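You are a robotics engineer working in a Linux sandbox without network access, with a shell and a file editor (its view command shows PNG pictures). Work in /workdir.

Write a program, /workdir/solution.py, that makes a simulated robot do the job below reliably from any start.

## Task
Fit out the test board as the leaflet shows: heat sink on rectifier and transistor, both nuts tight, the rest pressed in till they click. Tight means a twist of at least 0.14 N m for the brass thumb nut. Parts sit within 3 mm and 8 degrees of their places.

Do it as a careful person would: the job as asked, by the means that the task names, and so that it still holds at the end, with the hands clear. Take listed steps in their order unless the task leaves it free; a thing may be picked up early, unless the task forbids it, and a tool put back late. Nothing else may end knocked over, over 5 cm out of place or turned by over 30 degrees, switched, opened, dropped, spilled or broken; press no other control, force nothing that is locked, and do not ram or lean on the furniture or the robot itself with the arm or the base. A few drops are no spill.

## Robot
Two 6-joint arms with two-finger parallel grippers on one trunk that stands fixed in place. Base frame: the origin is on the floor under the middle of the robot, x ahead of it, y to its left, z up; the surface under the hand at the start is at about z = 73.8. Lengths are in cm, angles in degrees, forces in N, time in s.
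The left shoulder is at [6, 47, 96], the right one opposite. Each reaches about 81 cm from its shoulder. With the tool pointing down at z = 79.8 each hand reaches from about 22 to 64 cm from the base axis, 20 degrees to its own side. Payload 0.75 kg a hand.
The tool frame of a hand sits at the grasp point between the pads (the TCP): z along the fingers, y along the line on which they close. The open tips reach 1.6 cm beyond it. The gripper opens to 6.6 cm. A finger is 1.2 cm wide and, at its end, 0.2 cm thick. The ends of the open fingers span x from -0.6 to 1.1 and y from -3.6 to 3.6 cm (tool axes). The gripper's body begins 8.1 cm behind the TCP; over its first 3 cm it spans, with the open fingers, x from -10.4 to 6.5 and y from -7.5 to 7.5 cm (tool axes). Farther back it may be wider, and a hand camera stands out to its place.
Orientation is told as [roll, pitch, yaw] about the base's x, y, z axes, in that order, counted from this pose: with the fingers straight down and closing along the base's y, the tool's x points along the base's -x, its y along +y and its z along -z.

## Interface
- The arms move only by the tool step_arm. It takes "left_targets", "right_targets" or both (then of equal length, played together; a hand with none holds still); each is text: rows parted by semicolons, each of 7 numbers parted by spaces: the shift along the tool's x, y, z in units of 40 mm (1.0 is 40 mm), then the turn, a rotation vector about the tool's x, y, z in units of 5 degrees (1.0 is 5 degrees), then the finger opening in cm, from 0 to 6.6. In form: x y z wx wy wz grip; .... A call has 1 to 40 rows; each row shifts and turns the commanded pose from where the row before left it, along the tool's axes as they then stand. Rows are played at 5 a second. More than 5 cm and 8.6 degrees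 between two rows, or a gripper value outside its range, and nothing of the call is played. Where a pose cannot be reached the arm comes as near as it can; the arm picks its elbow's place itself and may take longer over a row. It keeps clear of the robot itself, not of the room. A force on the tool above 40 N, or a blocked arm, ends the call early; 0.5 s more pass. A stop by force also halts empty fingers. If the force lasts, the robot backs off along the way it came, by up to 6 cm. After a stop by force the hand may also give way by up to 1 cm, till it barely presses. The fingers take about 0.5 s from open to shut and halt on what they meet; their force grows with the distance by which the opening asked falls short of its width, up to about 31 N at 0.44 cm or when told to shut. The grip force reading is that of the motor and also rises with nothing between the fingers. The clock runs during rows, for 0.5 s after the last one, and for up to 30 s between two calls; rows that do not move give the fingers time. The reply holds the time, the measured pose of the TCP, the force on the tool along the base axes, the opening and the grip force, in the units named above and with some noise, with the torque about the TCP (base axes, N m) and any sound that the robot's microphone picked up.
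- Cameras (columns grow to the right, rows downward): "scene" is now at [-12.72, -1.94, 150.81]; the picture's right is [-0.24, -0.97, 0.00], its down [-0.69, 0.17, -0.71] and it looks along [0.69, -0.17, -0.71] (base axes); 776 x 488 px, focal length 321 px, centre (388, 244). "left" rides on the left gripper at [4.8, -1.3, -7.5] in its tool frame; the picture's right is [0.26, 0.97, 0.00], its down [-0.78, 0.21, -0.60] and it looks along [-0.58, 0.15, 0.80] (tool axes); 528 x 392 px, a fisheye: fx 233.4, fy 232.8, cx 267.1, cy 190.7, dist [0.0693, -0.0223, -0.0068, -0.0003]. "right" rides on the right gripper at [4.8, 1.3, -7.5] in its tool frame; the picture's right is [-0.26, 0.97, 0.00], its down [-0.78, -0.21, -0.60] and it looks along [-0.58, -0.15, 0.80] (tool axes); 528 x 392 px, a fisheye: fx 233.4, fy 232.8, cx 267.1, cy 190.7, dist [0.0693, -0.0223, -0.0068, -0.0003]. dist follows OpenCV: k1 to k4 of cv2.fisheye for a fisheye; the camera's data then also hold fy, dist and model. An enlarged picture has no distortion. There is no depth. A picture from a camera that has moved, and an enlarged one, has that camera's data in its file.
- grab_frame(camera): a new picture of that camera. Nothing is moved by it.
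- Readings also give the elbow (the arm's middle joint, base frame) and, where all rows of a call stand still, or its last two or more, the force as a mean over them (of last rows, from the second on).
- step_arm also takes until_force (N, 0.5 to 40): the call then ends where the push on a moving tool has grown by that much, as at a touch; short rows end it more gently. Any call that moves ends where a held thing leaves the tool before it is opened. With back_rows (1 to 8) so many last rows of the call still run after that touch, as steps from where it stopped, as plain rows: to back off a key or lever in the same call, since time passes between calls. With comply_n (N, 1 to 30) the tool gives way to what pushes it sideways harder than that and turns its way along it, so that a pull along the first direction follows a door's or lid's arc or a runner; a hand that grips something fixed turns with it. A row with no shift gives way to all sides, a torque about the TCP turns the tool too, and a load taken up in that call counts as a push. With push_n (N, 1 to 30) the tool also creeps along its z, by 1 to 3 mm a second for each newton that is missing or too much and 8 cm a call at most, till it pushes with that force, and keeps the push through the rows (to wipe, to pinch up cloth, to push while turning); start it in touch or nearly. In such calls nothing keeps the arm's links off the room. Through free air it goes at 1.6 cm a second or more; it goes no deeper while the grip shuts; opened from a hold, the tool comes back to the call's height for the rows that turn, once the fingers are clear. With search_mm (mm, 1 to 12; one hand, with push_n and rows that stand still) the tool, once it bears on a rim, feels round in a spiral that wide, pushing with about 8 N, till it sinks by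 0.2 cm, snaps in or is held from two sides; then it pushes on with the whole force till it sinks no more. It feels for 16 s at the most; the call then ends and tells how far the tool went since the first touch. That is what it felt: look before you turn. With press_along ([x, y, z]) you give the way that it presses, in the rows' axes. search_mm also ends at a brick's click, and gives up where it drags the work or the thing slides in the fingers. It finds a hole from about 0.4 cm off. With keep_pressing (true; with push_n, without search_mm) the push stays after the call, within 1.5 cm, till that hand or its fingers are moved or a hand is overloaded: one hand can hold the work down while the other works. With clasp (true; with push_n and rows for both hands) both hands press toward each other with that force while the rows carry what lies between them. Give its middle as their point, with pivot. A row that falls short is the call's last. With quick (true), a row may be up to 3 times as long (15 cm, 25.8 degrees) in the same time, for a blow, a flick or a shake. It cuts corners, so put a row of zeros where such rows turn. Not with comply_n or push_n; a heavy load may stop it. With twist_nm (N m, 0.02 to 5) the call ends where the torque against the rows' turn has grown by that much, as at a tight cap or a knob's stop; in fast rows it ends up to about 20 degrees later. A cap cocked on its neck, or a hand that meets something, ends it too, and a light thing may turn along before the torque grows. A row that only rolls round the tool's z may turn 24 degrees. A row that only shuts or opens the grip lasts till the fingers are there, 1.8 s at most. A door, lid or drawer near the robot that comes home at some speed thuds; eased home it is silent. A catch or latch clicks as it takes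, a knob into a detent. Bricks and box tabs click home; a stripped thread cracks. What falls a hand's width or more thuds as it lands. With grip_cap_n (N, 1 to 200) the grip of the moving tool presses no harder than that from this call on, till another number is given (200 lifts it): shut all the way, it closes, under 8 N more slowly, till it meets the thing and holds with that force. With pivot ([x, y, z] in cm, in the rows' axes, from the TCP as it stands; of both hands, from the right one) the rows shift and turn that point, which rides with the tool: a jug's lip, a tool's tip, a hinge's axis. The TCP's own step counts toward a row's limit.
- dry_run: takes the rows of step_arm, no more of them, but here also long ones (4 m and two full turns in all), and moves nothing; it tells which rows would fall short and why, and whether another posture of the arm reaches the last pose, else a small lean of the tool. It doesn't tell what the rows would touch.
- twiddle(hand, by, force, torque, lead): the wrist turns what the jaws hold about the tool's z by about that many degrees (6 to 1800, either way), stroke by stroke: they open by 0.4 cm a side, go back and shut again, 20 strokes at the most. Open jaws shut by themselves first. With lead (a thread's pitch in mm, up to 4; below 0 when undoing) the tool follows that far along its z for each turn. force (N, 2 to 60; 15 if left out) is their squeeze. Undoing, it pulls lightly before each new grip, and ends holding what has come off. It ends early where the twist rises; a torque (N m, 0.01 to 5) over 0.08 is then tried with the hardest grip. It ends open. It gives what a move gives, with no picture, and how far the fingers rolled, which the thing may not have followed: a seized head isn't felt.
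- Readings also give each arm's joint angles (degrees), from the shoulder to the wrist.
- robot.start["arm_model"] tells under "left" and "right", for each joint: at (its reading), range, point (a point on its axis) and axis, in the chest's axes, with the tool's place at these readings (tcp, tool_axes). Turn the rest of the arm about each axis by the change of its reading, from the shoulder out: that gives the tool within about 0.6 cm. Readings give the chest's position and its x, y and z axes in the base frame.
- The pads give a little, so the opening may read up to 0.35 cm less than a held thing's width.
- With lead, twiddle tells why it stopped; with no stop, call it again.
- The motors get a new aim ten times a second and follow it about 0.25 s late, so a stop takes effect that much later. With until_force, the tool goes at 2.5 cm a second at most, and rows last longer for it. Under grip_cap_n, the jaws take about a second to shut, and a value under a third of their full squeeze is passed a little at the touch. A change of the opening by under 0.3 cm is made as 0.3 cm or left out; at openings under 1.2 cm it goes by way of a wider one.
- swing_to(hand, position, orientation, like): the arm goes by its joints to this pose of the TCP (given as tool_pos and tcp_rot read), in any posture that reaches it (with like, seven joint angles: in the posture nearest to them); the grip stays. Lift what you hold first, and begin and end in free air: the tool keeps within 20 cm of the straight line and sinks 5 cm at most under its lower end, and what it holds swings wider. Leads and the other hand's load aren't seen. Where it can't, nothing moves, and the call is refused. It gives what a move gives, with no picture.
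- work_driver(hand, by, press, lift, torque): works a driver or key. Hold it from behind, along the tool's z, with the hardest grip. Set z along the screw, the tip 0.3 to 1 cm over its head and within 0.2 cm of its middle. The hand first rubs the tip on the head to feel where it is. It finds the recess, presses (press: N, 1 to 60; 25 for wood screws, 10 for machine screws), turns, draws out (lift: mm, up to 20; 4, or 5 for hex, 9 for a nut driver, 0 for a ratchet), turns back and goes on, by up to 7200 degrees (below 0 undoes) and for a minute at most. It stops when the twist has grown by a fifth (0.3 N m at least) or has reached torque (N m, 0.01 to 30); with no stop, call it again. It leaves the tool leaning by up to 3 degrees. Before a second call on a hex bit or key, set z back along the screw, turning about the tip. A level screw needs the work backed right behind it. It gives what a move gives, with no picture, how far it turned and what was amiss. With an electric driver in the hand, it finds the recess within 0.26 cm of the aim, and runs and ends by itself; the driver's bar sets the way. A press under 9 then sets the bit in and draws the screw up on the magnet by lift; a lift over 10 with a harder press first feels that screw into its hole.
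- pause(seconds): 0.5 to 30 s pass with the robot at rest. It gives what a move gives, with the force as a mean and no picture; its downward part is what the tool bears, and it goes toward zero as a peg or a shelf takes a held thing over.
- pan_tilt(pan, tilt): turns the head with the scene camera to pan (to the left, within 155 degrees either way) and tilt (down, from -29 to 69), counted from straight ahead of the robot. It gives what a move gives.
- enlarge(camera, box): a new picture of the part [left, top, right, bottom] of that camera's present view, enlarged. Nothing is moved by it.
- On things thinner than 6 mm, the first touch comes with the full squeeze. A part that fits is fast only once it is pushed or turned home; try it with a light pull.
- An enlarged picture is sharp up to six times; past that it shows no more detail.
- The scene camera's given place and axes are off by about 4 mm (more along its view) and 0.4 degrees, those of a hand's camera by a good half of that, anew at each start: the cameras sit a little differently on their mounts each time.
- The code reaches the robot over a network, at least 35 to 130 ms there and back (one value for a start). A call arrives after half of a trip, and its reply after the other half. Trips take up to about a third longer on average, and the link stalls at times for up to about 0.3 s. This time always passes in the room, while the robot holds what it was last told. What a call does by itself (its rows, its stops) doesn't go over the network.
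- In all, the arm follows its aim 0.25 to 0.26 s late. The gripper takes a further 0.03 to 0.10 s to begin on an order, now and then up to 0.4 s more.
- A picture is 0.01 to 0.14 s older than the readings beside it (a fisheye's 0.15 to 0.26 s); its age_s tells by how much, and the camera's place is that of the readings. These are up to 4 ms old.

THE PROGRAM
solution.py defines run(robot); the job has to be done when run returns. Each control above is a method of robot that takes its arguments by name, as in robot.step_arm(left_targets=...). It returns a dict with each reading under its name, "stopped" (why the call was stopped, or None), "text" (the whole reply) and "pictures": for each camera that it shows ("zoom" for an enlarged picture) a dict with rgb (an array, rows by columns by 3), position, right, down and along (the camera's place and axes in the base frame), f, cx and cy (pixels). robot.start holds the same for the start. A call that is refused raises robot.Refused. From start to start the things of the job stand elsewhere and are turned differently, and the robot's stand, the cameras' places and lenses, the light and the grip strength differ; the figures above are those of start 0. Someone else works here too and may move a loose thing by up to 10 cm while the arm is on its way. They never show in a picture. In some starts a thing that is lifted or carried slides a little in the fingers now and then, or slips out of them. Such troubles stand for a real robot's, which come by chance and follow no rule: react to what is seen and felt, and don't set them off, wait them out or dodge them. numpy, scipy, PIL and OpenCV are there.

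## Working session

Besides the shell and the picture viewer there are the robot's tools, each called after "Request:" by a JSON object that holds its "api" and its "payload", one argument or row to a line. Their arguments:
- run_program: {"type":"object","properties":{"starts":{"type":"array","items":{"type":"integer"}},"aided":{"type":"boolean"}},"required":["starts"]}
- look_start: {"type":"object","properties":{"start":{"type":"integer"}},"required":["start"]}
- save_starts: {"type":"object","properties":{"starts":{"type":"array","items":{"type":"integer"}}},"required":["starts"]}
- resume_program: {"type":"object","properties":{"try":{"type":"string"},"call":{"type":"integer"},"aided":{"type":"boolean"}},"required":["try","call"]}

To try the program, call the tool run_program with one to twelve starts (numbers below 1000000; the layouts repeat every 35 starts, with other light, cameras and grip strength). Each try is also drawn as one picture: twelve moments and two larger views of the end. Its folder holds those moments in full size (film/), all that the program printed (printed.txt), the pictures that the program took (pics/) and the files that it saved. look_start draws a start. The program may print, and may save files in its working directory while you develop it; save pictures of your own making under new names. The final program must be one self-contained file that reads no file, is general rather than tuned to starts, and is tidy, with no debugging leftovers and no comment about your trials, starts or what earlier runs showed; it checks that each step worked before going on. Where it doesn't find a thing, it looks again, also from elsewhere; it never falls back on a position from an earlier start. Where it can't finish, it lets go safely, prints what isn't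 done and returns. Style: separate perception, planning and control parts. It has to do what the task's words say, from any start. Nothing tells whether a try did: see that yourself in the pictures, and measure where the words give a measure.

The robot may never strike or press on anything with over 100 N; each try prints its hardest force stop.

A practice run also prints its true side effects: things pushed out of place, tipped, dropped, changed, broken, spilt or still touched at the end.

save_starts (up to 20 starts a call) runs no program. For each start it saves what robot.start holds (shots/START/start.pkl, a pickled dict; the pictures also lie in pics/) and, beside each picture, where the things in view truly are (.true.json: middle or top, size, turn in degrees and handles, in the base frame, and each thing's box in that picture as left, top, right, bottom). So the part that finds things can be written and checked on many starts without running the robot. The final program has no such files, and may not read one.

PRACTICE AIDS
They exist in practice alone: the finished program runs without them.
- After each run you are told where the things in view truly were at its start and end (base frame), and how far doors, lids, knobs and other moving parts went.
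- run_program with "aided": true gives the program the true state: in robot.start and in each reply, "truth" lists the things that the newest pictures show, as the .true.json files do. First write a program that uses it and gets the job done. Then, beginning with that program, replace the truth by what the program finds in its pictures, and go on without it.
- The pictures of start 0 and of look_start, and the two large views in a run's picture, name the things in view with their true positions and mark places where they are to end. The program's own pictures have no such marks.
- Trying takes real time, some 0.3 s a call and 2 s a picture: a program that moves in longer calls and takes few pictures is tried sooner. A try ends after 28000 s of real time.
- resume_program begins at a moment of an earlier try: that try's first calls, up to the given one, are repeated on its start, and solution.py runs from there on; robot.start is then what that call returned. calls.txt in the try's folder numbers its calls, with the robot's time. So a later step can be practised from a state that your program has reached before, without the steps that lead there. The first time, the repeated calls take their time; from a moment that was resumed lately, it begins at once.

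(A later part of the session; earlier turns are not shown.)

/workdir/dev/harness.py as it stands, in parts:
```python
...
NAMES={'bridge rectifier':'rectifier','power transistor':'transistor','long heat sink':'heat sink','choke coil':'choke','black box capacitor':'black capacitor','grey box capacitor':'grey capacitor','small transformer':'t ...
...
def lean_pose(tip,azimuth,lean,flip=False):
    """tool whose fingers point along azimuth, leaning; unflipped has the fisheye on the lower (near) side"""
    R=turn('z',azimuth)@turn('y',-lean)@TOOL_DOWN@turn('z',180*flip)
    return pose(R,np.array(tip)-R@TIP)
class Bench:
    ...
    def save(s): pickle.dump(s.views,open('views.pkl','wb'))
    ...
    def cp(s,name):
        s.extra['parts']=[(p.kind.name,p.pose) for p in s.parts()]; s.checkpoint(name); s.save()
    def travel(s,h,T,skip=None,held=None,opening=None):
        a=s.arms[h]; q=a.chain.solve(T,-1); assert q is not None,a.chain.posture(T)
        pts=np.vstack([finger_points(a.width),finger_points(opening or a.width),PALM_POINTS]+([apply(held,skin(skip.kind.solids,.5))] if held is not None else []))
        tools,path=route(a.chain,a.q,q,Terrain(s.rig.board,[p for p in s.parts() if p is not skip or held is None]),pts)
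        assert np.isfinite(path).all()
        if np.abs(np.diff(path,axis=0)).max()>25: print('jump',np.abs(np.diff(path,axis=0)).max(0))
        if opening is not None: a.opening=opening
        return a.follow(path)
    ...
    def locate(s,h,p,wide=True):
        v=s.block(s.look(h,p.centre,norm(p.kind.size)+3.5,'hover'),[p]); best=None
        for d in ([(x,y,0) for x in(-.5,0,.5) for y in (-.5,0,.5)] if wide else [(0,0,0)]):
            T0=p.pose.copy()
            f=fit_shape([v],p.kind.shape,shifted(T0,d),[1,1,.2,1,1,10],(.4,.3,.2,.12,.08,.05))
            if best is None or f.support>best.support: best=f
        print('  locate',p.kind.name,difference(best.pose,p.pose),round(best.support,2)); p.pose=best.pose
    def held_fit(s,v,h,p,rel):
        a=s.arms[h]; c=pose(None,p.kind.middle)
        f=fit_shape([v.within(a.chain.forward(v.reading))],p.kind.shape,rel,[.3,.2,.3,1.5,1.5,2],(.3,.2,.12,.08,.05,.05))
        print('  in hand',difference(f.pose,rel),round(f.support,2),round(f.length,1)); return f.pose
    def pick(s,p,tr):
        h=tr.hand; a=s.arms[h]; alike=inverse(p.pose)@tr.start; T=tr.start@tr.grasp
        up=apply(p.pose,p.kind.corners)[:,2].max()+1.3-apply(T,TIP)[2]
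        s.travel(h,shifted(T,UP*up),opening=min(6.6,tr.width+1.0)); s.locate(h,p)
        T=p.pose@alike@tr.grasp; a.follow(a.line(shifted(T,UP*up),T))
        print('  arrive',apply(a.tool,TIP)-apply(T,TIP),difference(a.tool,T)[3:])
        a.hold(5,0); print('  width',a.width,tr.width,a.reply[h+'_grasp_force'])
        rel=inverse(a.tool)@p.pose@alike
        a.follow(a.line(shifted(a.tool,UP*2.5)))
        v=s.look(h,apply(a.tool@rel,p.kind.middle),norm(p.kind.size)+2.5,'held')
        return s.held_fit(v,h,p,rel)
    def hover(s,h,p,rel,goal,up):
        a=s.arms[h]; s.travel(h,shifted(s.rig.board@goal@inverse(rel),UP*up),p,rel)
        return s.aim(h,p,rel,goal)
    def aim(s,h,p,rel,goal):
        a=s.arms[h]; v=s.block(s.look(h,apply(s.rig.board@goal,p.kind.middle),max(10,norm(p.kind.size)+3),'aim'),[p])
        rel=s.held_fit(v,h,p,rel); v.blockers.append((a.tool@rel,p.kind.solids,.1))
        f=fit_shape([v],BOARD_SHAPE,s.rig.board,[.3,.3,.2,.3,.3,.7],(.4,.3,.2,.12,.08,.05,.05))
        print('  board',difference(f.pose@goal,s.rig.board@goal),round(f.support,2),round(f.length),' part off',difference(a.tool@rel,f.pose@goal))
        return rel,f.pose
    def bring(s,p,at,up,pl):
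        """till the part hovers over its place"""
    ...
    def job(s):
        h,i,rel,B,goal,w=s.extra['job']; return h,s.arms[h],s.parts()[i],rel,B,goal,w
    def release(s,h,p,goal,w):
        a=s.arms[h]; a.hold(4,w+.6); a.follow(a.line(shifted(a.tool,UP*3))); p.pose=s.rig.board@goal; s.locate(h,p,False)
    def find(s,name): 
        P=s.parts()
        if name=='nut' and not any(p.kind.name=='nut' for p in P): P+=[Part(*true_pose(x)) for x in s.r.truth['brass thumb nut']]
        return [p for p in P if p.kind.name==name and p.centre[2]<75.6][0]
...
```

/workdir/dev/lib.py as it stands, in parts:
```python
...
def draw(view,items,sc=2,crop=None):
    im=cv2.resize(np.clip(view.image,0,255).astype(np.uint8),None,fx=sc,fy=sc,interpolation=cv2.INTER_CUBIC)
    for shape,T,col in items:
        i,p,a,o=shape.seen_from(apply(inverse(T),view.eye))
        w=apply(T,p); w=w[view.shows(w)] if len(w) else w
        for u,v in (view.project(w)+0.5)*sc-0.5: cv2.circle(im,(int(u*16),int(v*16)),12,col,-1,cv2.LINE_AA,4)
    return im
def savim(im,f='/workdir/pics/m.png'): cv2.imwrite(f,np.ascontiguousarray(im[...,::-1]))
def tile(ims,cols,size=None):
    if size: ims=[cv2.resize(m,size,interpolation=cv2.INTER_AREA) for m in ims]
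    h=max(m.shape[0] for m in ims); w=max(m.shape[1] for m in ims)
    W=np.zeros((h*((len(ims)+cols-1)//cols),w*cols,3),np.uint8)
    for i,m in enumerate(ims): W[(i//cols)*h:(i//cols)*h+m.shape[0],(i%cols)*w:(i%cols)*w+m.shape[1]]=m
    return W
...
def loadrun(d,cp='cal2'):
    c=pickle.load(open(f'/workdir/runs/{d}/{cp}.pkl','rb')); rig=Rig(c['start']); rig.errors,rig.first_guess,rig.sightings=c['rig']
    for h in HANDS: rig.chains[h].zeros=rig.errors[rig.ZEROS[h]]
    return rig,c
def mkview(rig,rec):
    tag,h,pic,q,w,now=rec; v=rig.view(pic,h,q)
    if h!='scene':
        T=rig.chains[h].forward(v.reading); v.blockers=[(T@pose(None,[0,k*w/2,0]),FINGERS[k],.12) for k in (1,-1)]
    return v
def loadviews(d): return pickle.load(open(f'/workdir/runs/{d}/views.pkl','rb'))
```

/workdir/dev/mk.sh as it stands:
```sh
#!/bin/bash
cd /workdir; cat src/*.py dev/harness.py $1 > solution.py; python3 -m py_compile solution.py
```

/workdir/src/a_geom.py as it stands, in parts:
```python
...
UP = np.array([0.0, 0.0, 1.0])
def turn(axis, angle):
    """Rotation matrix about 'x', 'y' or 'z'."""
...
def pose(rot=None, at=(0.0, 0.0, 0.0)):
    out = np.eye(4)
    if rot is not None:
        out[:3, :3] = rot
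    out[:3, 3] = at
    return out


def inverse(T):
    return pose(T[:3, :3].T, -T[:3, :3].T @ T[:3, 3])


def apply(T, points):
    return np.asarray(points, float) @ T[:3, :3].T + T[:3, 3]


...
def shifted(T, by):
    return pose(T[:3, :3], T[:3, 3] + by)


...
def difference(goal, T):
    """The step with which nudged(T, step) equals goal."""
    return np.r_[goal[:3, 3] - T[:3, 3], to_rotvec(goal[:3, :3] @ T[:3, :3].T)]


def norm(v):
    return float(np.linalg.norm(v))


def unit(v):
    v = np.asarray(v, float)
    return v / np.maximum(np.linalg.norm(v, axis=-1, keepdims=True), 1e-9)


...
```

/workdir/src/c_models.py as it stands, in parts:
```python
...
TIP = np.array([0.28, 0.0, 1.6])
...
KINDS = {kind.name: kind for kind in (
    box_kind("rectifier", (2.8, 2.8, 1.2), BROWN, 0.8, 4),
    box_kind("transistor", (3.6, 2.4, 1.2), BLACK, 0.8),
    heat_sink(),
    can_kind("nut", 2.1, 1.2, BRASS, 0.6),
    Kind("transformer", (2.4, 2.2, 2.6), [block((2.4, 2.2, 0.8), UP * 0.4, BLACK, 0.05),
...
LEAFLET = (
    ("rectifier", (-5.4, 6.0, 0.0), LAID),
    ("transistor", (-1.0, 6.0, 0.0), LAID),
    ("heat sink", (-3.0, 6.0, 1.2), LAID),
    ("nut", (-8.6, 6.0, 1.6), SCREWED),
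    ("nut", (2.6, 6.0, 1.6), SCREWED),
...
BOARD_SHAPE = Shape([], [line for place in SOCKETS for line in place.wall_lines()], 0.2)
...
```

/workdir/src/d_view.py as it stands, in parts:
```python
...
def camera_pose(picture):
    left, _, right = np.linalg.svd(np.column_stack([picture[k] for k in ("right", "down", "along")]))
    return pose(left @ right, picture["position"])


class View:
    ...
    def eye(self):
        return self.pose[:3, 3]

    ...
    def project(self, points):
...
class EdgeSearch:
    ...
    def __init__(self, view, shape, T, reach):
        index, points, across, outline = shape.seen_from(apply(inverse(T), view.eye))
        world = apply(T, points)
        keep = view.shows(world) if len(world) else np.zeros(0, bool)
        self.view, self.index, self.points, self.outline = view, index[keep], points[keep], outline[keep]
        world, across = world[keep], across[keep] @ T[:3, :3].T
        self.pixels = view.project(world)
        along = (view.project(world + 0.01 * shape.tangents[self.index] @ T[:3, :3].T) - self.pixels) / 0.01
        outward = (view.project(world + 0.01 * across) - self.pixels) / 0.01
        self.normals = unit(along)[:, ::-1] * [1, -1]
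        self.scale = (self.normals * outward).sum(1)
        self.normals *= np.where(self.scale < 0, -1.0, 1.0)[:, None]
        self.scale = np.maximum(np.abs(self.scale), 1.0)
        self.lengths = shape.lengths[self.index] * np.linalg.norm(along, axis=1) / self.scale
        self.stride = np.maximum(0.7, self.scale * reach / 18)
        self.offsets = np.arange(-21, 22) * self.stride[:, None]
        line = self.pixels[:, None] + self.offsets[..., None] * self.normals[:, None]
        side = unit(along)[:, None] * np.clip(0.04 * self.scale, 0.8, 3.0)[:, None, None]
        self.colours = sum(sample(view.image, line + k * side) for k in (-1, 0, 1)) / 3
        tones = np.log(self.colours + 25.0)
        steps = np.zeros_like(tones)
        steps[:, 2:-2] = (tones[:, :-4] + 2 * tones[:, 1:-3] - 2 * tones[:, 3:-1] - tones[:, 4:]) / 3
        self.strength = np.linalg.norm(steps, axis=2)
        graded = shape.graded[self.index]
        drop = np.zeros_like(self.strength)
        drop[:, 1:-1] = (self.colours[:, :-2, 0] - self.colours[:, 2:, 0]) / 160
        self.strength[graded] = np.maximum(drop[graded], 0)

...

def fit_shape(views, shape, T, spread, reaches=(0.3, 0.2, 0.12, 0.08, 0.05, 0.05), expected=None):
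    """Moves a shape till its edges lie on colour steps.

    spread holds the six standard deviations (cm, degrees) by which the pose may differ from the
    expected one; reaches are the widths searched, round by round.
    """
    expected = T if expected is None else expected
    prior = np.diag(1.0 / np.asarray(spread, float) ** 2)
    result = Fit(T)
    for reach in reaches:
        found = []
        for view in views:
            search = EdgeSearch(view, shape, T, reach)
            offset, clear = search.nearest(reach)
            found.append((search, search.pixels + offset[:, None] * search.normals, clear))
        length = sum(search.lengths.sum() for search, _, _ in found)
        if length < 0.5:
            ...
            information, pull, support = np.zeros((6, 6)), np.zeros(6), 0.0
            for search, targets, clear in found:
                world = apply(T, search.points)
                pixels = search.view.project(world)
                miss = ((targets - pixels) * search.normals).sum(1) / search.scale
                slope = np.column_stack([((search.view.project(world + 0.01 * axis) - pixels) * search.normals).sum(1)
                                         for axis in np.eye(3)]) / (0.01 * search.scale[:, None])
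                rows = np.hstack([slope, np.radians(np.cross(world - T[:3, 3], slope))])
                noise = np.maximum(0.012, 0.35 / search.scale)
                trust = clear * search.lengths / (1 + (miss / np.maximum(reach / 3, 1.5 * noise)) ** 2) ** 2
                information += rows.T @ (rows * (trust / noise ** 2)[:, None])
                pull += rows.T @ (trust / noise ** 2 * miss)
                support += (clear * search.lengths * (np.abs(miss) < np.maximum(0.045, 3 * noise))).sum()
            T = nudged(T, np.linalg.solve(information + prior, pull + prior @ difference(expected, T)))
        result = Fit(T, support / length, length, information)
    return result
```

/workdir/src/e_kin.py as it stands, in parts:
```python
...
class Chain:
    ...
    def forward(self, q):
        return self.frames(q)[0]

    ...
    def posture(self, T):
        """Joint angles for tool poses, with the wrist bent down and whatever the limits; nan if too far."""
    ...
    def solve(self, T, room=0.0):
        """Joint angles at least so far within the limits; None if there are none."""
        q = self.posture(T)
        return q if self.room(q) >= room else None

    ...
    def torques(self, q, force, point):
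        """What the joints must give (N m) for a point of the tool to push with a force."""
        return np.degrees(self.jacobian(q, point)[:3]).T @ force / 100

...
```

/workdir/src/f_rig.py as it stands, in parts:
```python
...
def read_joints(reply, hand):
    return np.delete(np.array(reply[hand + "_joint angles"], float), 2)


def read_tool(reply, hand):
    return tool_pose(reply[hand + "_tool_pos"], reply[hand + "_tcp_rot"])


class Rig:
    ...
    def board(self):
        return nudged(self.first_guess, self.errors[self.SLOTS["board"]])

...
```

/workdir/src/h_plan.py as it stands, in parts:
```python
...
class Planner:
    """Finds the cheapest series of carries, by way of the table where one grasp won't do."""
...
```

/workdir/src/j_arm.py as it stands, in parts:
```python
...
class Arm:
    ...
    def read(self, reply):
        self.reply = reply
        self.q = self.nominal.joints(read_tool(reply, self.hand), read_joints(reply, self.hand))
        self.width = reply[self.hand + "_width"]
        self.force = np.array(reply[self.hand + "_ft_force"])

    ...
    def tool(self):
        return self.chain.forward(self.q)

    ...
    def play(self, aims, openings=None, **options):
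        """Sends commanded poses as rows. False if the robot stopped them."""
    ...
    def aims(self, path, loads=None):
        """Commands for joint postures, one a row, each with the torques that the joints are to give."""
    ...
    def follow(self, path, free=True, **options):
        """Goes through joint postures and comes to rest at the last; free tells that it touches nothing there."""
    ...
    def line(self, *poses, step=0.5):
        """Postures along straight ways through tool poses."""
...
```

```bash
cd /workdir && python3 - <<'E'
p='src/d_view.py'; s=open(p).read()
s=s.replace('''def fit_shape(views, shape, T, spread, reaches=(0.3, 0.2, 0.12, 0.08, 0.05, 0.05), expected=None):
    """Moves a shape till its edges lie on colour steps.

    spread holds the six standard deviations (cm, degrees) by which the pose may differ from the
    expected one; reaches are the widths searched, round by round.
    """
    expected = T if expected is None else expected
    prior = np.diag(1.0 / np.asarray(spread, float) ** 2)
''','''def fit_shape(views, shape, T, spread, reaches=(0.3, 0.2, 0.12, 0.08, 0.05, 0.05), expected=None, pivot=None):
    """Moves a shape till its edges lie on colour steps.

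    spread holds the six standard deviations (cm, degrees) by which the pose may differ from the
    expected one, turning about a pivot; reaches are the widths searched, round by round.
    """
    expected = T if expected is None else expected
    at_pivot = np.eye(6)
    if pivot is not None:
        at_pivot[:3, 3:] = np.radians(np.cross(np.eye(3), pivot - expected[:3, 3])).T
    prior = at_pivot.T @ np.diag(1.0 / np.asarray(spread, float) ** 2) @ at_pivot
''')
s=s.replace('''        self.lengths = shape.lengths[self.index] * np.linalg.norm(along, axis=1) / self.scale
''','''        self.lengths = shape.lengths[self.index] * np.linalg.norm(along, axis=1) / self.scale
        self.blur = shape.radii[self.index] * np.where(self.outline, 0.25, 0.6)
''')
s=s.replace("noise = np.maximum(0.012, 0.35 / search.scale)","noise = np.hypot(np.maximum(0.012, 0.35 / search.scale), search.blur)")
open(p,'w').write(s)
p='dev/harness.py'; s=open(p).read()
s=s.replace("f=fit_shape([v],p.kind.shape,shifted(T0,d),[1,1,.2,1,1,10],(.4,.3,.2,.12,.08,.05))","f=fit_shape([v],p.kind.shape,shifted(T0,d),[1,1,.06 if wide else .3,.7 if wide else 4,.7 if wide else 4,10],(.4,.3,.2,.12,.08,.05),pivot=p.centre)")
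s=s.replace("rel,[.3,.2,.3,1.5,1.5,2],(.3,.2,.12,.08,.05,.05))","rel,[.08,.2,.08,.5,.8,2],(.3,.2,.12,.08,.05,.05),pivot=TIP)")
s=s.replace("""        rel=inverse(a.tool)@p.pose@alike
""","""        rel=inverse(a.tool)@p.pose@alike; rel[1,3]-=apply(rel@tr.grasp,TIP)[1]
""")
s+='''    def lean_on(s,h,T,force,rows=5,point=TIP,**kw):
        """command pose T with a downward force ramp"""
        a=s.arms[h]; q=a.chain.posture(T); tau=a.chain.torques(q,-UP*force,apply(T,point))
        way=np.sign(a.chain.posture(shifted(T,-UP*.1))-q)
        a.play([a.aim(q,way,tau*min(1,(i+1)/(rows-2))) for i in range(rows)],**kw)
    def peck2(s,h,rel,G,rim,off=(0,0),force=3,deep=.4):
        a=s.arms[h]; T=shifted(G@inverse(rel),[*off,0])
        a.follow(a.line(shifted(a.tool,UP*max(0,rim+.5-difference(a.tool@rel,G)[2])),shifted(T,UP*(rim+.5)),step=.4)); e0=difference(a.tool@rel,G)
        path=a.line(shifted(T,UP*(rim+.3)),shifted(T,UP*(rim-deep)),step=.12); n=len(path); path=np.vstack([path]+[path[-1]]*3)
        tau=a.chain.torques(path[-1],-UP*force,apply(T,TIP))
        a.play(a.aims(path,[tau*np.clip((i-n+2)/3,0,1) for i in range(len(path))])); e=difference(a.tool@rel,G)
        print('   peck',np.round(off,2),'hover',e0[:3],'end',e,'F',a.force); return e[2]
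'''
open(p,'w').write(s)
E
cat > dev/e12.py <<'E'
def run(robot):
    b=Bench(robot,'/workdir/runs/012_start14/cal2.pkl'); pl=Planner(b.rig)
    try:
        name,at,fix=LEAFLET[5]; p=b.find(name)
        h,rel,B,goal=b.bring(p,at,1.5,pl); a=b.arms[h]; G=B@goal; b.cp('hover')
        for off in [(.5,.5),(.3,0),(-.3,0),(0,.3),(0,-.3),(.15,0),(-.15,0),(0,.15),(0,-.15),(0,0),(0,0)]: b.peck2(h,rel,G,.59,off)
        T=a.tool
        for f in (4,8,12,16,20,25,30):
            b.lean_on(h,T,f); print(f,difference(a.tool@rel,G),a.force)
        rel,B=b.aim(h,p,rel,goal)
        a.follow(a.line(shifted(a.tool,UP*.05)),False)
        b.release(h,p,goal,b.tr.width)
    finally: b.save()
E
dev/mk.sh dev/e12.py
```

```text
(no output)
```

Request:
{"api": "resume_program", "payload": {
  "try": "runs/012_start14",
  "call": 38,
  "aided": true
}}

```text
start 14: the program ran to its end; ended at 198 s after 42 calls; force stops 0; side effects: none; picture: runs/019_start14/film.png
truly, at the start (base frame, cm): bridge rectifier middle [28.7, -30.6, 74.4], turned 1.0 degrees; power transistor middle [39.7, 23.4, 74.4], turned -58.0 degrees; long heat sink middle [29.3, -8.2, 75.0], turned -107.0 degrees; choke coil middle [41.0, -36.5, 74.7], turned -5.0 degrees; black box capacitor middle [36.7, -14.9, 74.6], turned 19.0 degrees; black box capacitor middle [24.0, 24.5, 74.6], turned -116.0 degrees; grey box capacitor middle [34.9, -29.0, 74.9], turned 171.0 degrees; small transformer middle [30.4, -21.1, 75.1], turned 116.0 degrees; yellow box capacitor middle [36.0, 17.7, 74.4], turned 108.0 degrees; plug-in relay middle [28.2, -45.4, 74.5], turned 35.0 degrees; blue can capacitor middle [31.1, 26.3, 74.6], turned 51.0 degrees; blue can capacitor middle [43.7, -19.3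, 74.6], turned -171.0 degrees; purple can capacitor middle [32.0, 13.7, 74.4], turned 118.0 degrees; fuse carrier middle [46.6, -41.6, 74.1], turned -107.0 degrees; control card middle [35.7, -46.5, 73.9], turned -59.0 degrees; round buzzer middle [35.2, -24.6, 74.5], turned 2.0 degrees
truly, at the end (base frame, cm): bridge rectifier middle [28.7, -30.6, 74.4], turned 1.0 degrees; power transistor middle [39.7, 23.4, 74.4], turned -58.0 degrees; long heat sink middle [29.3, -8.2, 75.0], turned -107.0 degrees; choke coil middle [41.0, -36.5, 74.7], turned -5.0 degrees; black box capacitor middle [36.7, -14.9, 74.6], turned 19.0 degrees; black box capacitor middle [24.0, 24.5, 74.6], turned -116.0 degrees; grey box capacitor middle [34.9, -29.0, 74.9], turned 171.0 degrees; small transformer middle [44.5, -8.0, 77.0], turned -90.0 degrees; yellow box capacitor middle [36.0, 17.7, 74.4], turned 108.0 degrees; plug-in relay middle [28.2, -45.4, 74.5], turned 35.0 degrees; blue can capacitor middle [31.1, 26.3, 74.6], turned 51.0 degrees; blue can capacitor middle [43.7, -19.3, 74.6], turned -171.0 degrees; purple can capacitor middle [32.0, 13.7, 74.4], turned 118.0 degrees; fuse carrier middle [46.6, -41.6, 74.1], turned -107.0 degrees; control card middle [35.7, -46.5, 73.9], turned -59.0 degrees; round buzzer middle [35.2, -24.6, 74.5], turned 2.0 degrees
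transformer right True 1.5 lean 0 0 width 2.4
  locate transformer [ 0.15 -0.34 -0.06 -0.29 -0.26 -0.43] 0.95
  arrive [-0.16 -0.22  0.01] [-0.51  0.33 -0.09]
  width 2.28 2.4 32.9
  in hand [-0.13 -0.19 -0.    0.04  0.12  0.28] 0.95 18.0
  in hand [ 0.   -0.    0.02  0.03  0.24  0.31] 0.91 18.2
  board [ 0.06  0.03  0.09 -0.14 -0.08 -0.2 ] 0.91 23  part off [-0.24 -0.36  1.2  -0.09  0.04 -0.39]
checkpoint hover call 46
   peck [0.5 0.5] hover [0.5  0.5  1.15] end [ 0.58  0.65  0.34  0.18 -0.29  0.1 ] F [-5.2 -6.   7.6]
   peck [0.3 0. ] hover [0.4  0.1  0.96] end [ 0.44  0.01  0.35  0.05 -0.28 -0.2 ] F [-2.4 -2.5  7.4]
   peck [-0.3  0. ] hover [-0.42  0.15  1.07] end [-0.27  0.06  0.35  0.27 -0.13 -0.08] F [-2.2 -1.5  7.5]
   peck [0.  0.3] hover [0.1  0.24 0.97] end [-0.12  0.38  0.3   0.1  -0.04  0.11] F [-1.4 -3.5  7.5]
   peck [ 0.  -0.3] hover [ 0.   -0.23  1.04] end [ 0.03 -0.24  0.34  0.11 -0.22  0.02] F [-2.6 -1.6  6.8]
   peck [0.15 0.  ] hover [ 0.05 -0.16  1.16] end [ 0.12  0.02  0.35 -0.03 -0.14  0.  ] F [-4.4 -5.2  8.3]
   peck [-0.15  0.  ] hover [-0.12  0.01  1.  ] end [-0.15  0.01  0.34  0.03 -0.26  0.08] F [-4.6 -5.1  7.8]
   peck [0.   0.15] hover [-0.23 -0.05  1.07] end [-0.16  0.21  0.3   0.22  0.07  0.1 ] F [-0.1  0.5 10.1]
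   peck [ 0.   -0.15] hover [-0.15 -0.09  0.89] end [ 0.02 -0.07  0.34  0.11 -0.21  0.03] F [-4.5 -4.2  7.1]
   peck [0 0] hover [-0.04 -0.09  1.09] end [-0.1  -0.06  0.35  0.   -0.   -0.19] F [-6.  -6.3  8.8]
   peck [0 0] hover [-0.14 -0.1   0.97] end [ 0.06  0.04  0.34  0.15 -0.26  0.12] F [3.7 4.  9.7]
4 [ 0.07  0.04  0.34  0.2  -0.4   0.04] [4.4 3.1 8.6]
8 [ 0.06  0.05  0.33  0.2  -0.42  0.01] [ 1.9  2.4 12.3]
12 [ 0.04  0.06  0.3   0.24 -0.41  0.  ] [ 1.2  1.3 15.2]
16 [ 0.03  0.06  0.29  0.21 -0.43  0.02] [-1.8 -1.9 18. ]
20 [ 0.03  0.07  0.28  0.21 -0.42  0.02] [-2.6 -3.2 21.9]
25 [ 0.04  0.11  0.23  0.28 -0.44  0.02] [ 4.5  2.9 26.1]
30 [ 0.04  0.12  0.21  0.3  -0.45  0.02] [-0.7 -0.8 28.1]
  in hand [-0.04  0.01 -0.02 -0.06 -0.09  0.03] 0.91 18.3
  board [ 0.08  0.05  0.07  0.08 -0.1  -0.19] 0.78 26  part off [-0.01  0.09  0.26  0.02 -0.34 -0.03]
  locate transformer [ 0.06 -0.11  0.48 -1.41  3.03  0.36] 0.87
```

```bash
cd /workdir && cat dev/pv.py; ls runs/019_start14/pics | head -20; cat runs/019_start14/calls.txt | tail -22 | cut -c1-150
```

```text
exec(open('/workdir/dev/lib.py').read())
import sys
V=loadviews(sys.argv[1]); idx=eval(sys.argv[2]) if len(sys.argv)>2 else range(len(V))
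ims=[]
for i in idx:
    if i>=len(V): continue
    im=cv2.resize(V[i][2]['rgb'],(400,400) if V[i][1]!='scene' else (400,252),interpolation=cv2.INTER_AREA); cv2.putText(im,'%d %s'%(i,V[i][0]),(4,14),0,.5,(255,255,0)); ims.append(im)
savim(tile(ims[:16],4))
055_zoom.json
055_zoom.png
060_zoom.json
060_zoom.png
063_zoom.json
063_zoom.png
100_zoom.json
100_zoom.png
104_zoom.json
104_zoom.png
59 157.7 s step_arm
60 160.3 s step_arm
61 162.2 s step_arm
62 165.2 s step_arm
63 167.1 s step_arm
64 169.9 s step_arm
65 171.8 s step_arm
66 174.6 s step_arm
67 176.7 s step_arm
68 179.5 s step_arm
69 181.2 s step_arm
70 182.8 s step_arm
71 184.4 s step_arm
72 186.1 s step_arm
73 187.7 s step_arm
74 189.4 s step_arm
75 191.0 s step_arm
76 191.1 s enlarge
77 192.8 s step_arm
78 194.9 s step_arm
79 197.4 s step_arm
80 197.5 s enlarge
```

```bash
cd /workdir && python3 - <<'E'
exec(open('dev/lib.py').read())
V=loadviews('019_start14')
savim(tile([v[2]['rgb'] for v in V],3))
E
```

```text
(no output)
```

View /workdir/pics/m.png

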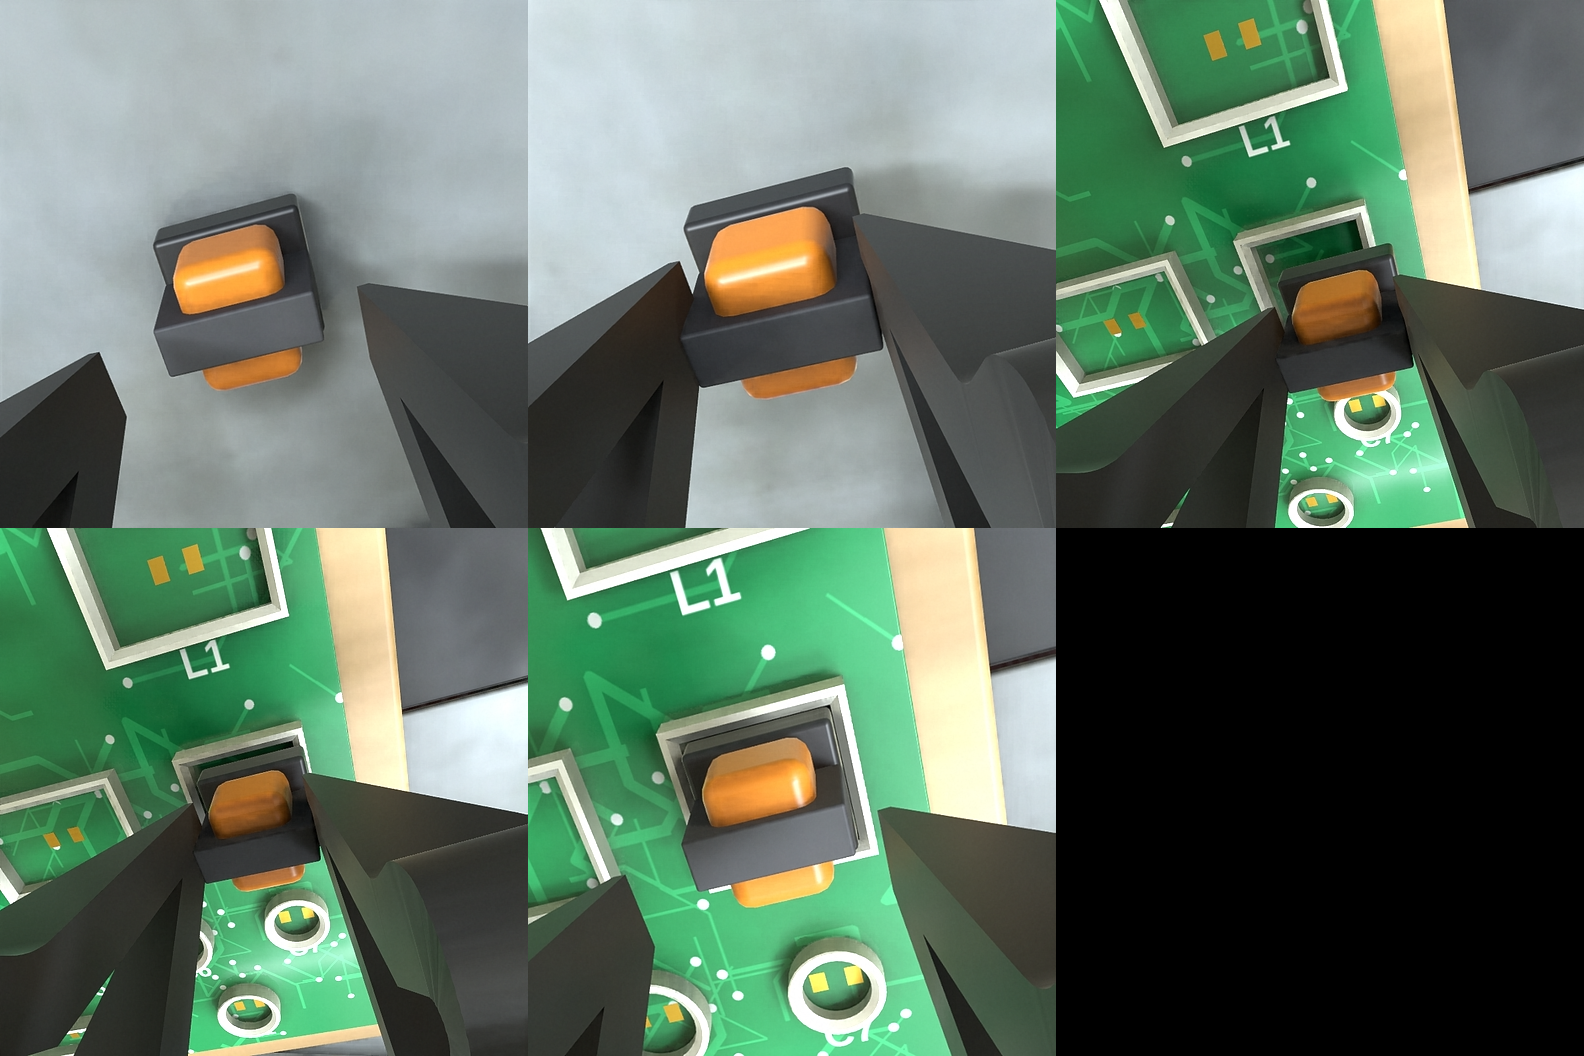

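```bash
cd /workdir && cat > /tmp/t.py <<'E'
exec(open('/workdir/dev/lib.py').read())
rig,c=loadrun('019_start14','hover'); V=loadviews('019_start14')
h,i,rel,B,goal,w=c['extra']['job']; K=KINDS['transformer']
ims=[]
for j in (3,4):
    v=mkview(rig,V[j]); T=rig.chains[h].forward(v.reading)@rel if j==3 else B@goal@pose(None,[0,0,.14])
    v.blockers.append((T,K.solids,.1))
    f=fit_shape([v],BOARD_SHAPE,rig.board,[.3,.3,.3,1,1,1],(.4,.3,.2,.12,.08,.05,.05)); v.blockers.pop()
    if j==4: T=f.pose@goal@pose(None,[0,0,.14])
    print(difference(f.pose@goal,rig.board@goal).round(2), 'cam',(v.eye-apply(T,K.middle)).round(1))
    for sz in (.02,1):
        g=fit_shape([v],K.shape,T,[1,1,sz,.3,.3,2],(.3,.2,.12,.08,.05,.05)); print(j,sz,difference(g.pose,f.pose@goal).round(2),round(g.support,2))
    im=draw(v,[(K.shape,T,(255,0,0)),(BOARD_SHAPE,f.pose,(0,0,255))],3); u=(v.project(apply(T,K.middle))*3).astype(int)
    ims.append(im[u[1]-380:u[1]+380,u[0]-380:u[0]+380])
savim(tile(ims,2))
E
python3 /tmp/t.py
```

```text
[ 0.04  0.1  -0.09  0.59  0.8   0.19] cam [ 4.6 -1.5  9.5]
3 0.02 [-0.12 -0.14  0.38 -0.58 -1.04 -0.64] 0.88
3 1 [-0.11 -0.14  0.38 -0.58 -1.03 -0.65] 0.88
[ 0.06  0.03  0.14  0.67 -1.01 -0.31] cam [ 4.6 -1.6 12.5]
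4 0.02 [ 0.01 -0.    0.14  0.04  0.12  0.39] 0.84
4 1 [-0.14  0.07 -0.36 -0.05  0.05  0.34] 0.93
```

View /workdir/pics/m.png

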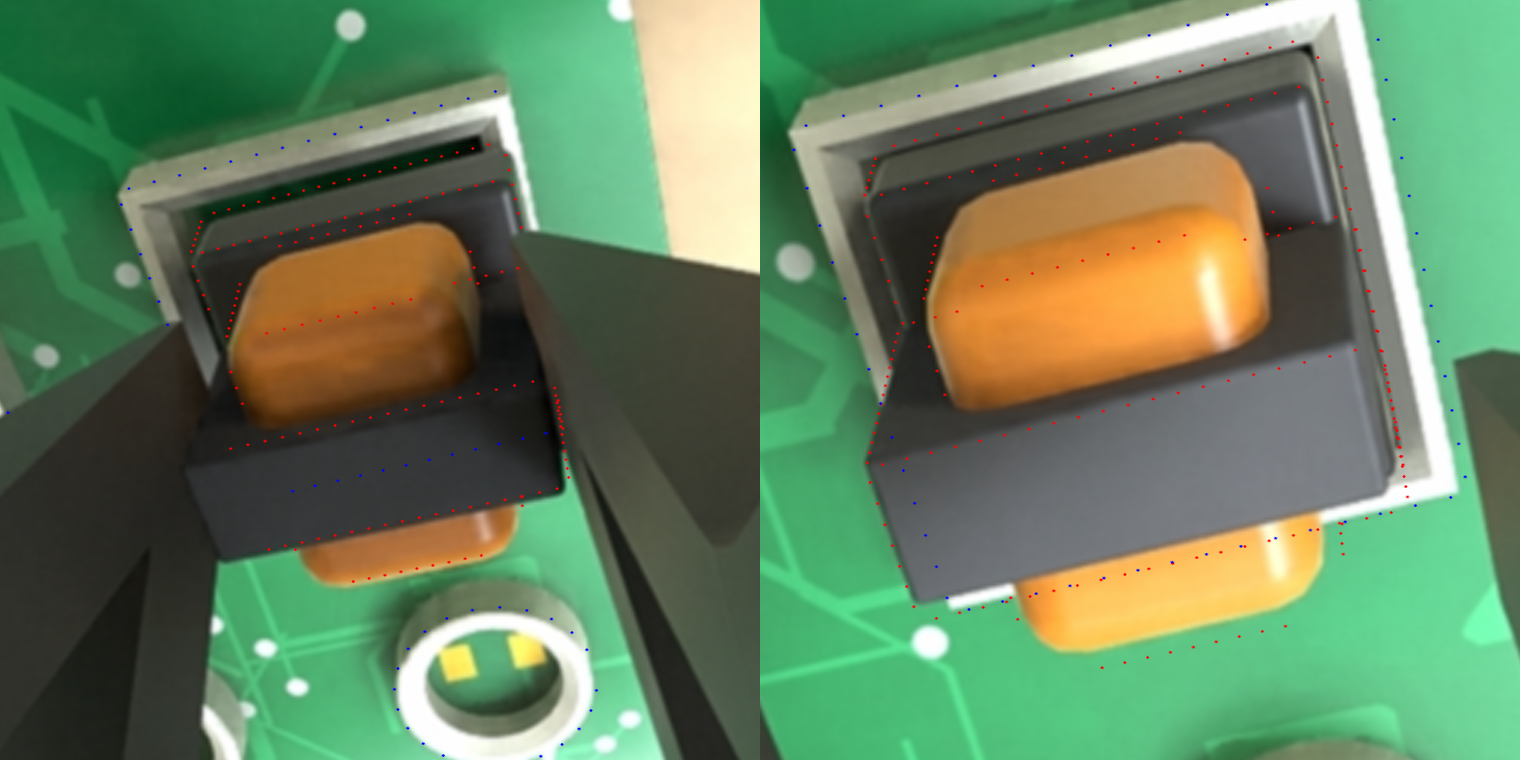

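```bash
cd /workdir && cat > /tmp/t.py <<'E'
exec(open('/workdir/dev/lib.py').read())
rig,c=loadrun('019_start14','hover'); V=loadviews('019_start14')
h,i,rel,B,goal,w=c['extra']['job']; K=KINDS['transformer']
ims=[]
for j in (2,3,4):
    v=mkview(rig,V[j]); T=rig.chains[h].forward(v.reading)@rel if j<4 else B@goal@pose(None,[0,0,.14])
    v.blockers.append((T,K.solids,.15))
    for z0 in (-.4,0,.3):
        f=fit_shape([v],BOARD_SHAPE,shifted(rig.board,unit(v.eye-apply(T,K.middle))*z0),[.5,.5,.5,.3,.3,.5],(.3,.2,.12,.08,.05,.05,.05),pivot=apply(T,K.middle))
        print(j,z0,difference(f.pose@goal,rig.board@goal).round(2),round(f.support,2),round(f.length), V[j][2].get('age_s'))
    if j>2: ims.append(draw(v,[(BOARD_SHAPE,f.pose,(255,0,0)),(BOARD_SHAPE,rig.board,(0,0,255))],1.5))
savim(tile(ims,2))
E
python3 /tmp/t.py
```

```text
2 -0.4 [ 0.06  0.03  0.09 -0.01 -0.13 -0.29] 0.91 23 0.191
2 0 [ 0.06  0.03  0.1  -0.01 -0.15 -0.29] 0.91 23 0.191
2 0.3 [ 0.07  0.03  0.1  -0.01 -0.15 -0.29] 0.91 23 0.191
3 -0.4 [ 0.07  0.05  0.06  0.08 -0.07 -0.17] 0.78 26 0.187
3 0 [ 0.08  0.05  0.07  0.07 -0.11 -0.18] 0.78 26 0.187
3 0.3 [ 0.08  0.05  0.07  0.07 -0.12 -0.19] 0.78 26 0.187
4 -0.4 [ 0.05  0.03  0.11  0.06 -0.13 -0.09] 0.89 17 0.187
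4 0 [ 0.05  0.04  0.13  0.06 -0.11 -0.21] 0.88 17 0.187
4 0.3 [ 0.05  0.03  0.14  0.06 -0.12 -0.21] 0.88 17 0.187
```

View /workdir/pics/m.png

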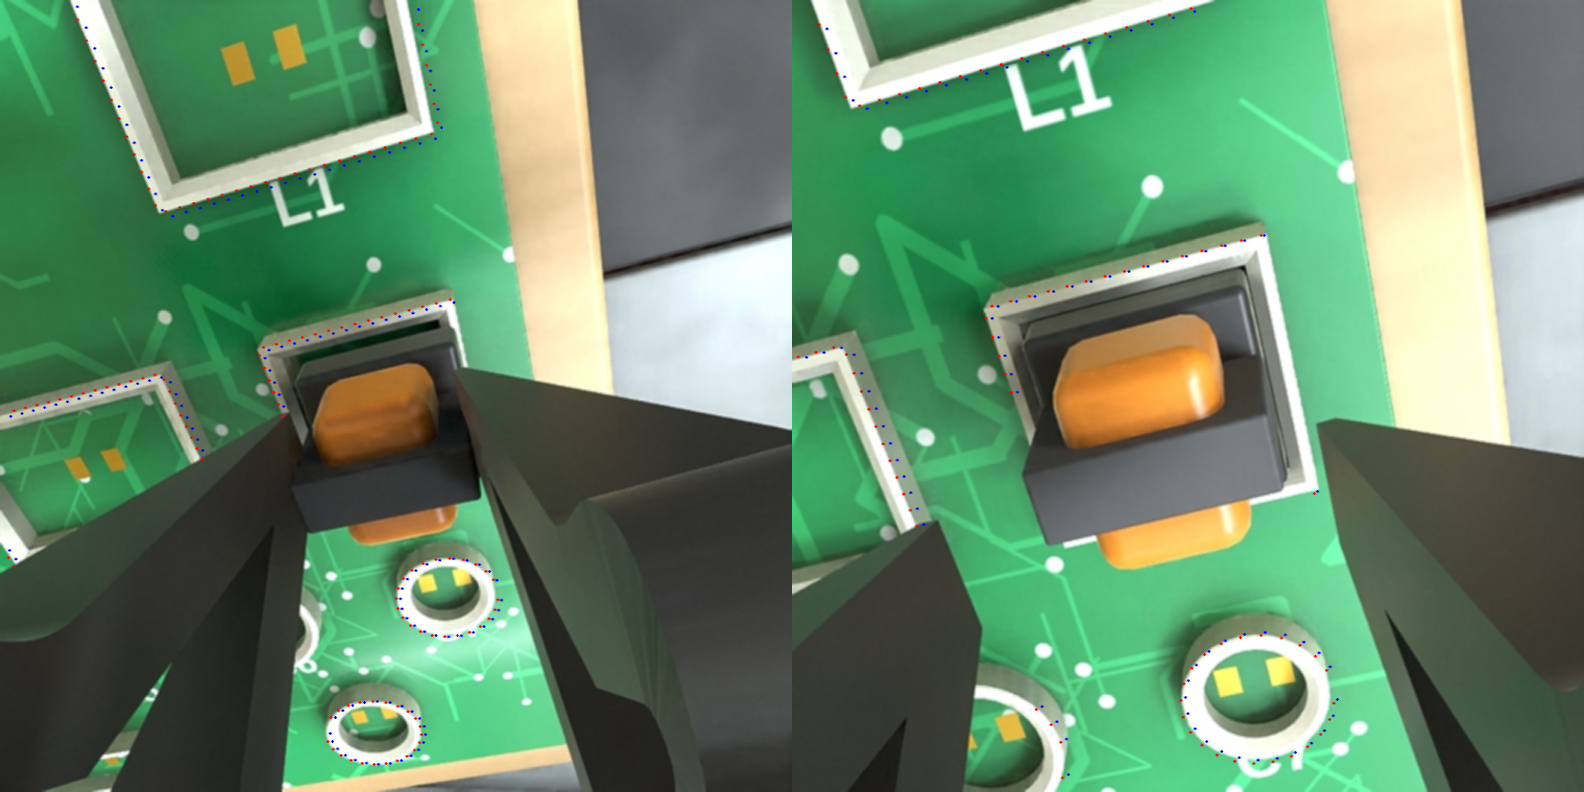

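```bash
cd /workdir && cat >> dev/harness.py <<'E'
    def true(s,name,ref):
        l=[x for x in s.r.now if NAMES.get(x['name'])==name]
        if not l: return None
        x=min(l,key=lambda x:norm(np.subtract(x['centre'],ref))); return np.r_[np.subtract(x['centre'],ref),x['yaw'],x['tilt']]
E
sed -i "s/print('   peck',np.round(off,2),'hover',e0\[:3\],'end',e,'F',a.force); return e\[2\]/print('  peck',np.round(off,2),'end',e[:3],'true',s.true(*s.ref) if hasattr(s,'ref') else ''); return e[2]/" dev/harness.py
cat > dev/e13.py <<'E'
def run(robot):
    b=Bench(robot,'/workdir/runs/019_start14/hover.pkl')
    try:
        h,a,p,rel,B,goal,w=b.job(); G=B@goal; b.ref=('transformer',[44.5,-8.0,76.86])
        rng=np.random.default_rng(0)
        for off in [(.5,.5)]+[(x,y) for x in (0,.15,.3) for y in (-.3,-.15,0,.15)]: b.peck2(h,rel,G,.4,off,deep=.5)
    finally: b.save()
E
dev/mk.sh dev/e13.py
```

```text
(no output)
```

Request:
{"api": "resume_program", "payload": {
  "try": "runs/019_start14",
  "call": 46,
  "aided": true
}}

```text
start 14: the program ran to its end; ended at 194 s after 26 calls; force stops 0; side effects: tb transformer is still touched; picture: runs/020_start14/film.png
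truly, at the start (base frame, cm): bridge rectifier middle [28.7, -30.6, 74.4], turned 1.0 degrees; power transistor middle [39.7, 23.4, 74.4], turned -58.0 degrees; long heat sink middle [29.3, -8.2, 75.0], turned -107.0 degrees; choke coil middle [41.0, -36.5, 74.7], turned -5.0 degrees; black box capacitor middle [36.7, -14.9, 74.6], turned 19.0 degrees; black box capacitor middle [24.0, 24.5, 74.6], turned -116.0 degrees; grey box capacitor middle [34.9, -29.0, 74.9], turned 171.0 degrees; small transformer middle [30.4, -21.1, 75.1], turned 116.0 degrees; yellow box capacitor middle [36.0, 17.7, 74.4], turned 108.0 degrees; plug-in relay middle [28.2, -45.4, 74.5], turned 35.0 degrees; blue can capacitor middle [31.1, 26.3, 74.6], turned 51.0 degrees; blue can capacitor middle [43.7, -19.3, 74.6], turned -171.0 degrees; purple can capacitor middle [32.0, 13.7, 74.4], turned 118.0 degrees; fuse carrier middle [46.6, -41.6, 74.1], turned -107.0 degrees; control card middle [35.7, -46.5, 73.9], turned -59.0 degrees; round buzzer middle [35.2, -24.6, 74.5], turned 2.0 degrees
truly, at the end (base frame, cm): bridge rectifier middle [28.7, -30.6, 74.4], turned 1.0 degrees; power transistor middle [39.7, 23.4, 74.4], turned -58.0 degrees; long heat sink middle [29.3, -8.2, 75.0], turned -107.0 degrees; choke coil middle [41.0, -36.5, 74.7], turned -5.0 degrees; black box capacitor middle [36.7, -14.9, 74.6], turned 19.0 degrees; black box capacitor middle [24.0, 24.5, 74.6], turned -116.0 degrees; grey box capacitor middle [34.9, -29.0, 74.9], turned 171.0 degrees; small transformer middle [44.8, -8.1, 77.5], turned -89.0 degrees; yellow box capacitor middle [36.0, 17.7, 74.4], turned 108.0 degrees; plug-in relay middle [28.2, -45.4, 74.5], turned 35.0 degrees; blue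 can capacitor middle [31.1, 26.3, 74.6], turned 51.0 degrees; blue can capacitor middle [43.7, -19.3, 74.6], turned -171.0 degrees; purple can capacitor middle [32.0, 13.7, 74.4], turned 118.0 degrees; fuse carrier middle [46.6, -41.6, 74.1], turned -107.0 degrees; control card middle [35.7, -46.5, 73.9], turned -59.0 degrees; round buzzer middle [35.2, -24.6, 74.5], turned 2.0 degrees
  peck [0.5 0.5] end [0.66 0.74 0.33] true [  0.6    0.4    0.64 -89.     0.  ]
  peck [ 0.  -0.3] end [ 0.16 -0.23  0.34] true [  0.1   -0.5    0.54 -89.     0.  ]
  peck [ 0.   -0.15] end [0.09 0.02 0.33] true [  0.    -0.3    0.64 -89.     0.  ]
  peck [0 0] end [0.13 0.08 0.34] true [  0.    -0.2    0.54 -90.     0.  ]
  peck [0.   0.15] end [ 0.06  0.29 -0.11] true [  0.     0.     0.14 -89.     0.  ]
  peck [ 0.15 -0.3 ] end [ 0.26 -0.17  0.35] true [  0.2   -0.5    0.54 -89.     0.  ]
  peck [ 0.15 -0.15] end [ 0.19 -0.07  0.34] true [  0.1   -0.4    0.64 -90.     0.  ]
  peck [0.15 0.  ] end [0.16 0.08 0.33] true [  0.1   -0.2    0.54 -89.     0.  ]
  peck [0.15 0.15] end [ 0.05  0.27 -0.14] true [  0.     0.     0.14 -89.     0.  ]
  peck [ 0.3 -0.3] end [ 0.39 -0.24  0.32] true [  0.3   -0.6    0.64 -89.     0.  ]
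  peck [ 0.3  -0.15] end [ 0.4  -0.12  0.33] true [  0.3   -0.4    0.54 -89.     0.  ]
  peck [0.3 0. ] end [0.33 0.03 0.32] true [  0.3   -0.3    0.64 -90.     0.  ]
  peck [0.3  0.15] end [0.39 0.26 0.32] true [  0.3   -0.1    0.64 -89.     0.  ]
```

```bash
cd /workdir && cat > /tmp/t.py <<'E'
exec(open('/workdir/dev/lib.py').read())
rig,c=loadrun('019_start14','hover'); V=loadviews('019_start14')
h,i,rel,B,goal,w=c['extra']['job']; K=KINDS['transformer']; ch=rig.chains[h]
for j in range(5):
    v=mkview(rig,V[j]); print(j,difference(ch.forward(v.reading),ch.forward(V[j][3])).round(3),(v.reading-V[j][3]).round(2), [x['centre'] for x in V[j][5] if 'transf' in x['name']])
print(rig.errors.reshape(6,6).round(2)); print(rig.board[:3,3])
for j in (1,2,3):
    v=mkview(rig,V[j]); print(apply(ch.forward(v.reading)@rel,K.middle).round(2),apply(ch.forward(V[j][3])@rel,K.middle).round(2))
print(apply(B@goal,K.middle))
E
python3 /tmp/t.py
```

```text
0 [-0.096  0.048 -0.042  0.004  0.055 -0.009] [ 0.14  0.04  0.05  0.07 -0.06  0.1 ] [[30.4, -21.1, 75.1]]
1 [-0.048  0.056 -0.029  0.05  -0.025  0.054] [ 0.11  0.03  0.03  0.02 -0.11  0.04] [[30.5, -21.2, 77.7]]
2 [-0.106 -0.255 -0.016 -0.217  0.258  0.015] [-0.12 -0.29  0.59  0.03  0.03 -0.15] [[44.2, -8.7, 78.3]]
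3 [-0.112 -0.229 -0.019 -0.205  0.277 -0.016] [-0.11 -0.25  0.54  0.05  0.06 -0.11] [[44.4, -8.2, 77.4]]
4 [-0.134 -0.243  0.004 -0.228  0.301 -0.002] [-0.1  -0.32  0.6   0.06  0.09 -0.12] [[44.5, -8.0, 77.0]]
[[ 0.17  0.    0.    0.    0.    0.01]
 [ 0.3  -0.19 -0.04  0.3   0.28  0.19]
 [-0.24 -0.04  0.12  0.05 -0.18  0.01]
 [-0.19  0.18 -0.01  0.16 -0.02 -0.03]
 [-0.18  0.26 -0.29  1.61 -0.97  1.02]
 [-0.17  0.41 -0.26 -0.16 -0.38  0.09]]
[43.56412675 -0.11898013 75.56457988]
[ 30.73 -21.5   77.59] [ 30.78 -21.56  77.62]
[44.46 -8.91 78.14] [44.57 -8.65 78.15]
[44.71 -8.41 77.14] [44.84 -8.17 77.16]
[44.80890064 -8.2912435  76.95631497]
```

```bash
cd /workdir && cat > dev/e14.py <<'E'
def run(robot):
    b=Bench(robot,'/workdir/runs/012_start14/cal2.pkl'); h='right'; a=b.arms[h]
    M=b.rig.mounts[h]; print('mount',M[:3,3])
    for yaw,lean in ((0,0),(90,0),(175,0),(-90,0),(0,30)):
        T=lean_pose([44,-8,85],40,lean)@pose(turn('z',yaw))
        q=a.chain.solve(T,1)
        if q is None: continue
        b.travel(h,T); r=a.reply; R=read_tool(r,h)
        z=b.r.enlarge(camera=h,box=[150,100,350,300])['pictures']['zoom']
        print(yaw,lean,'fk',difference(R,a.nominal.forward(read_joints(r,h))),'q',difference(R,a.nominal.forward(a.q)))
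        print('    cam',difference(inverse(R)@camera_pose(r['pictures'][h]),M),'zoom',difference(inverse(R)@camera_pose(z),M))
E
dev/mk.sh dev/e14.py
```

```text
(no output)
```

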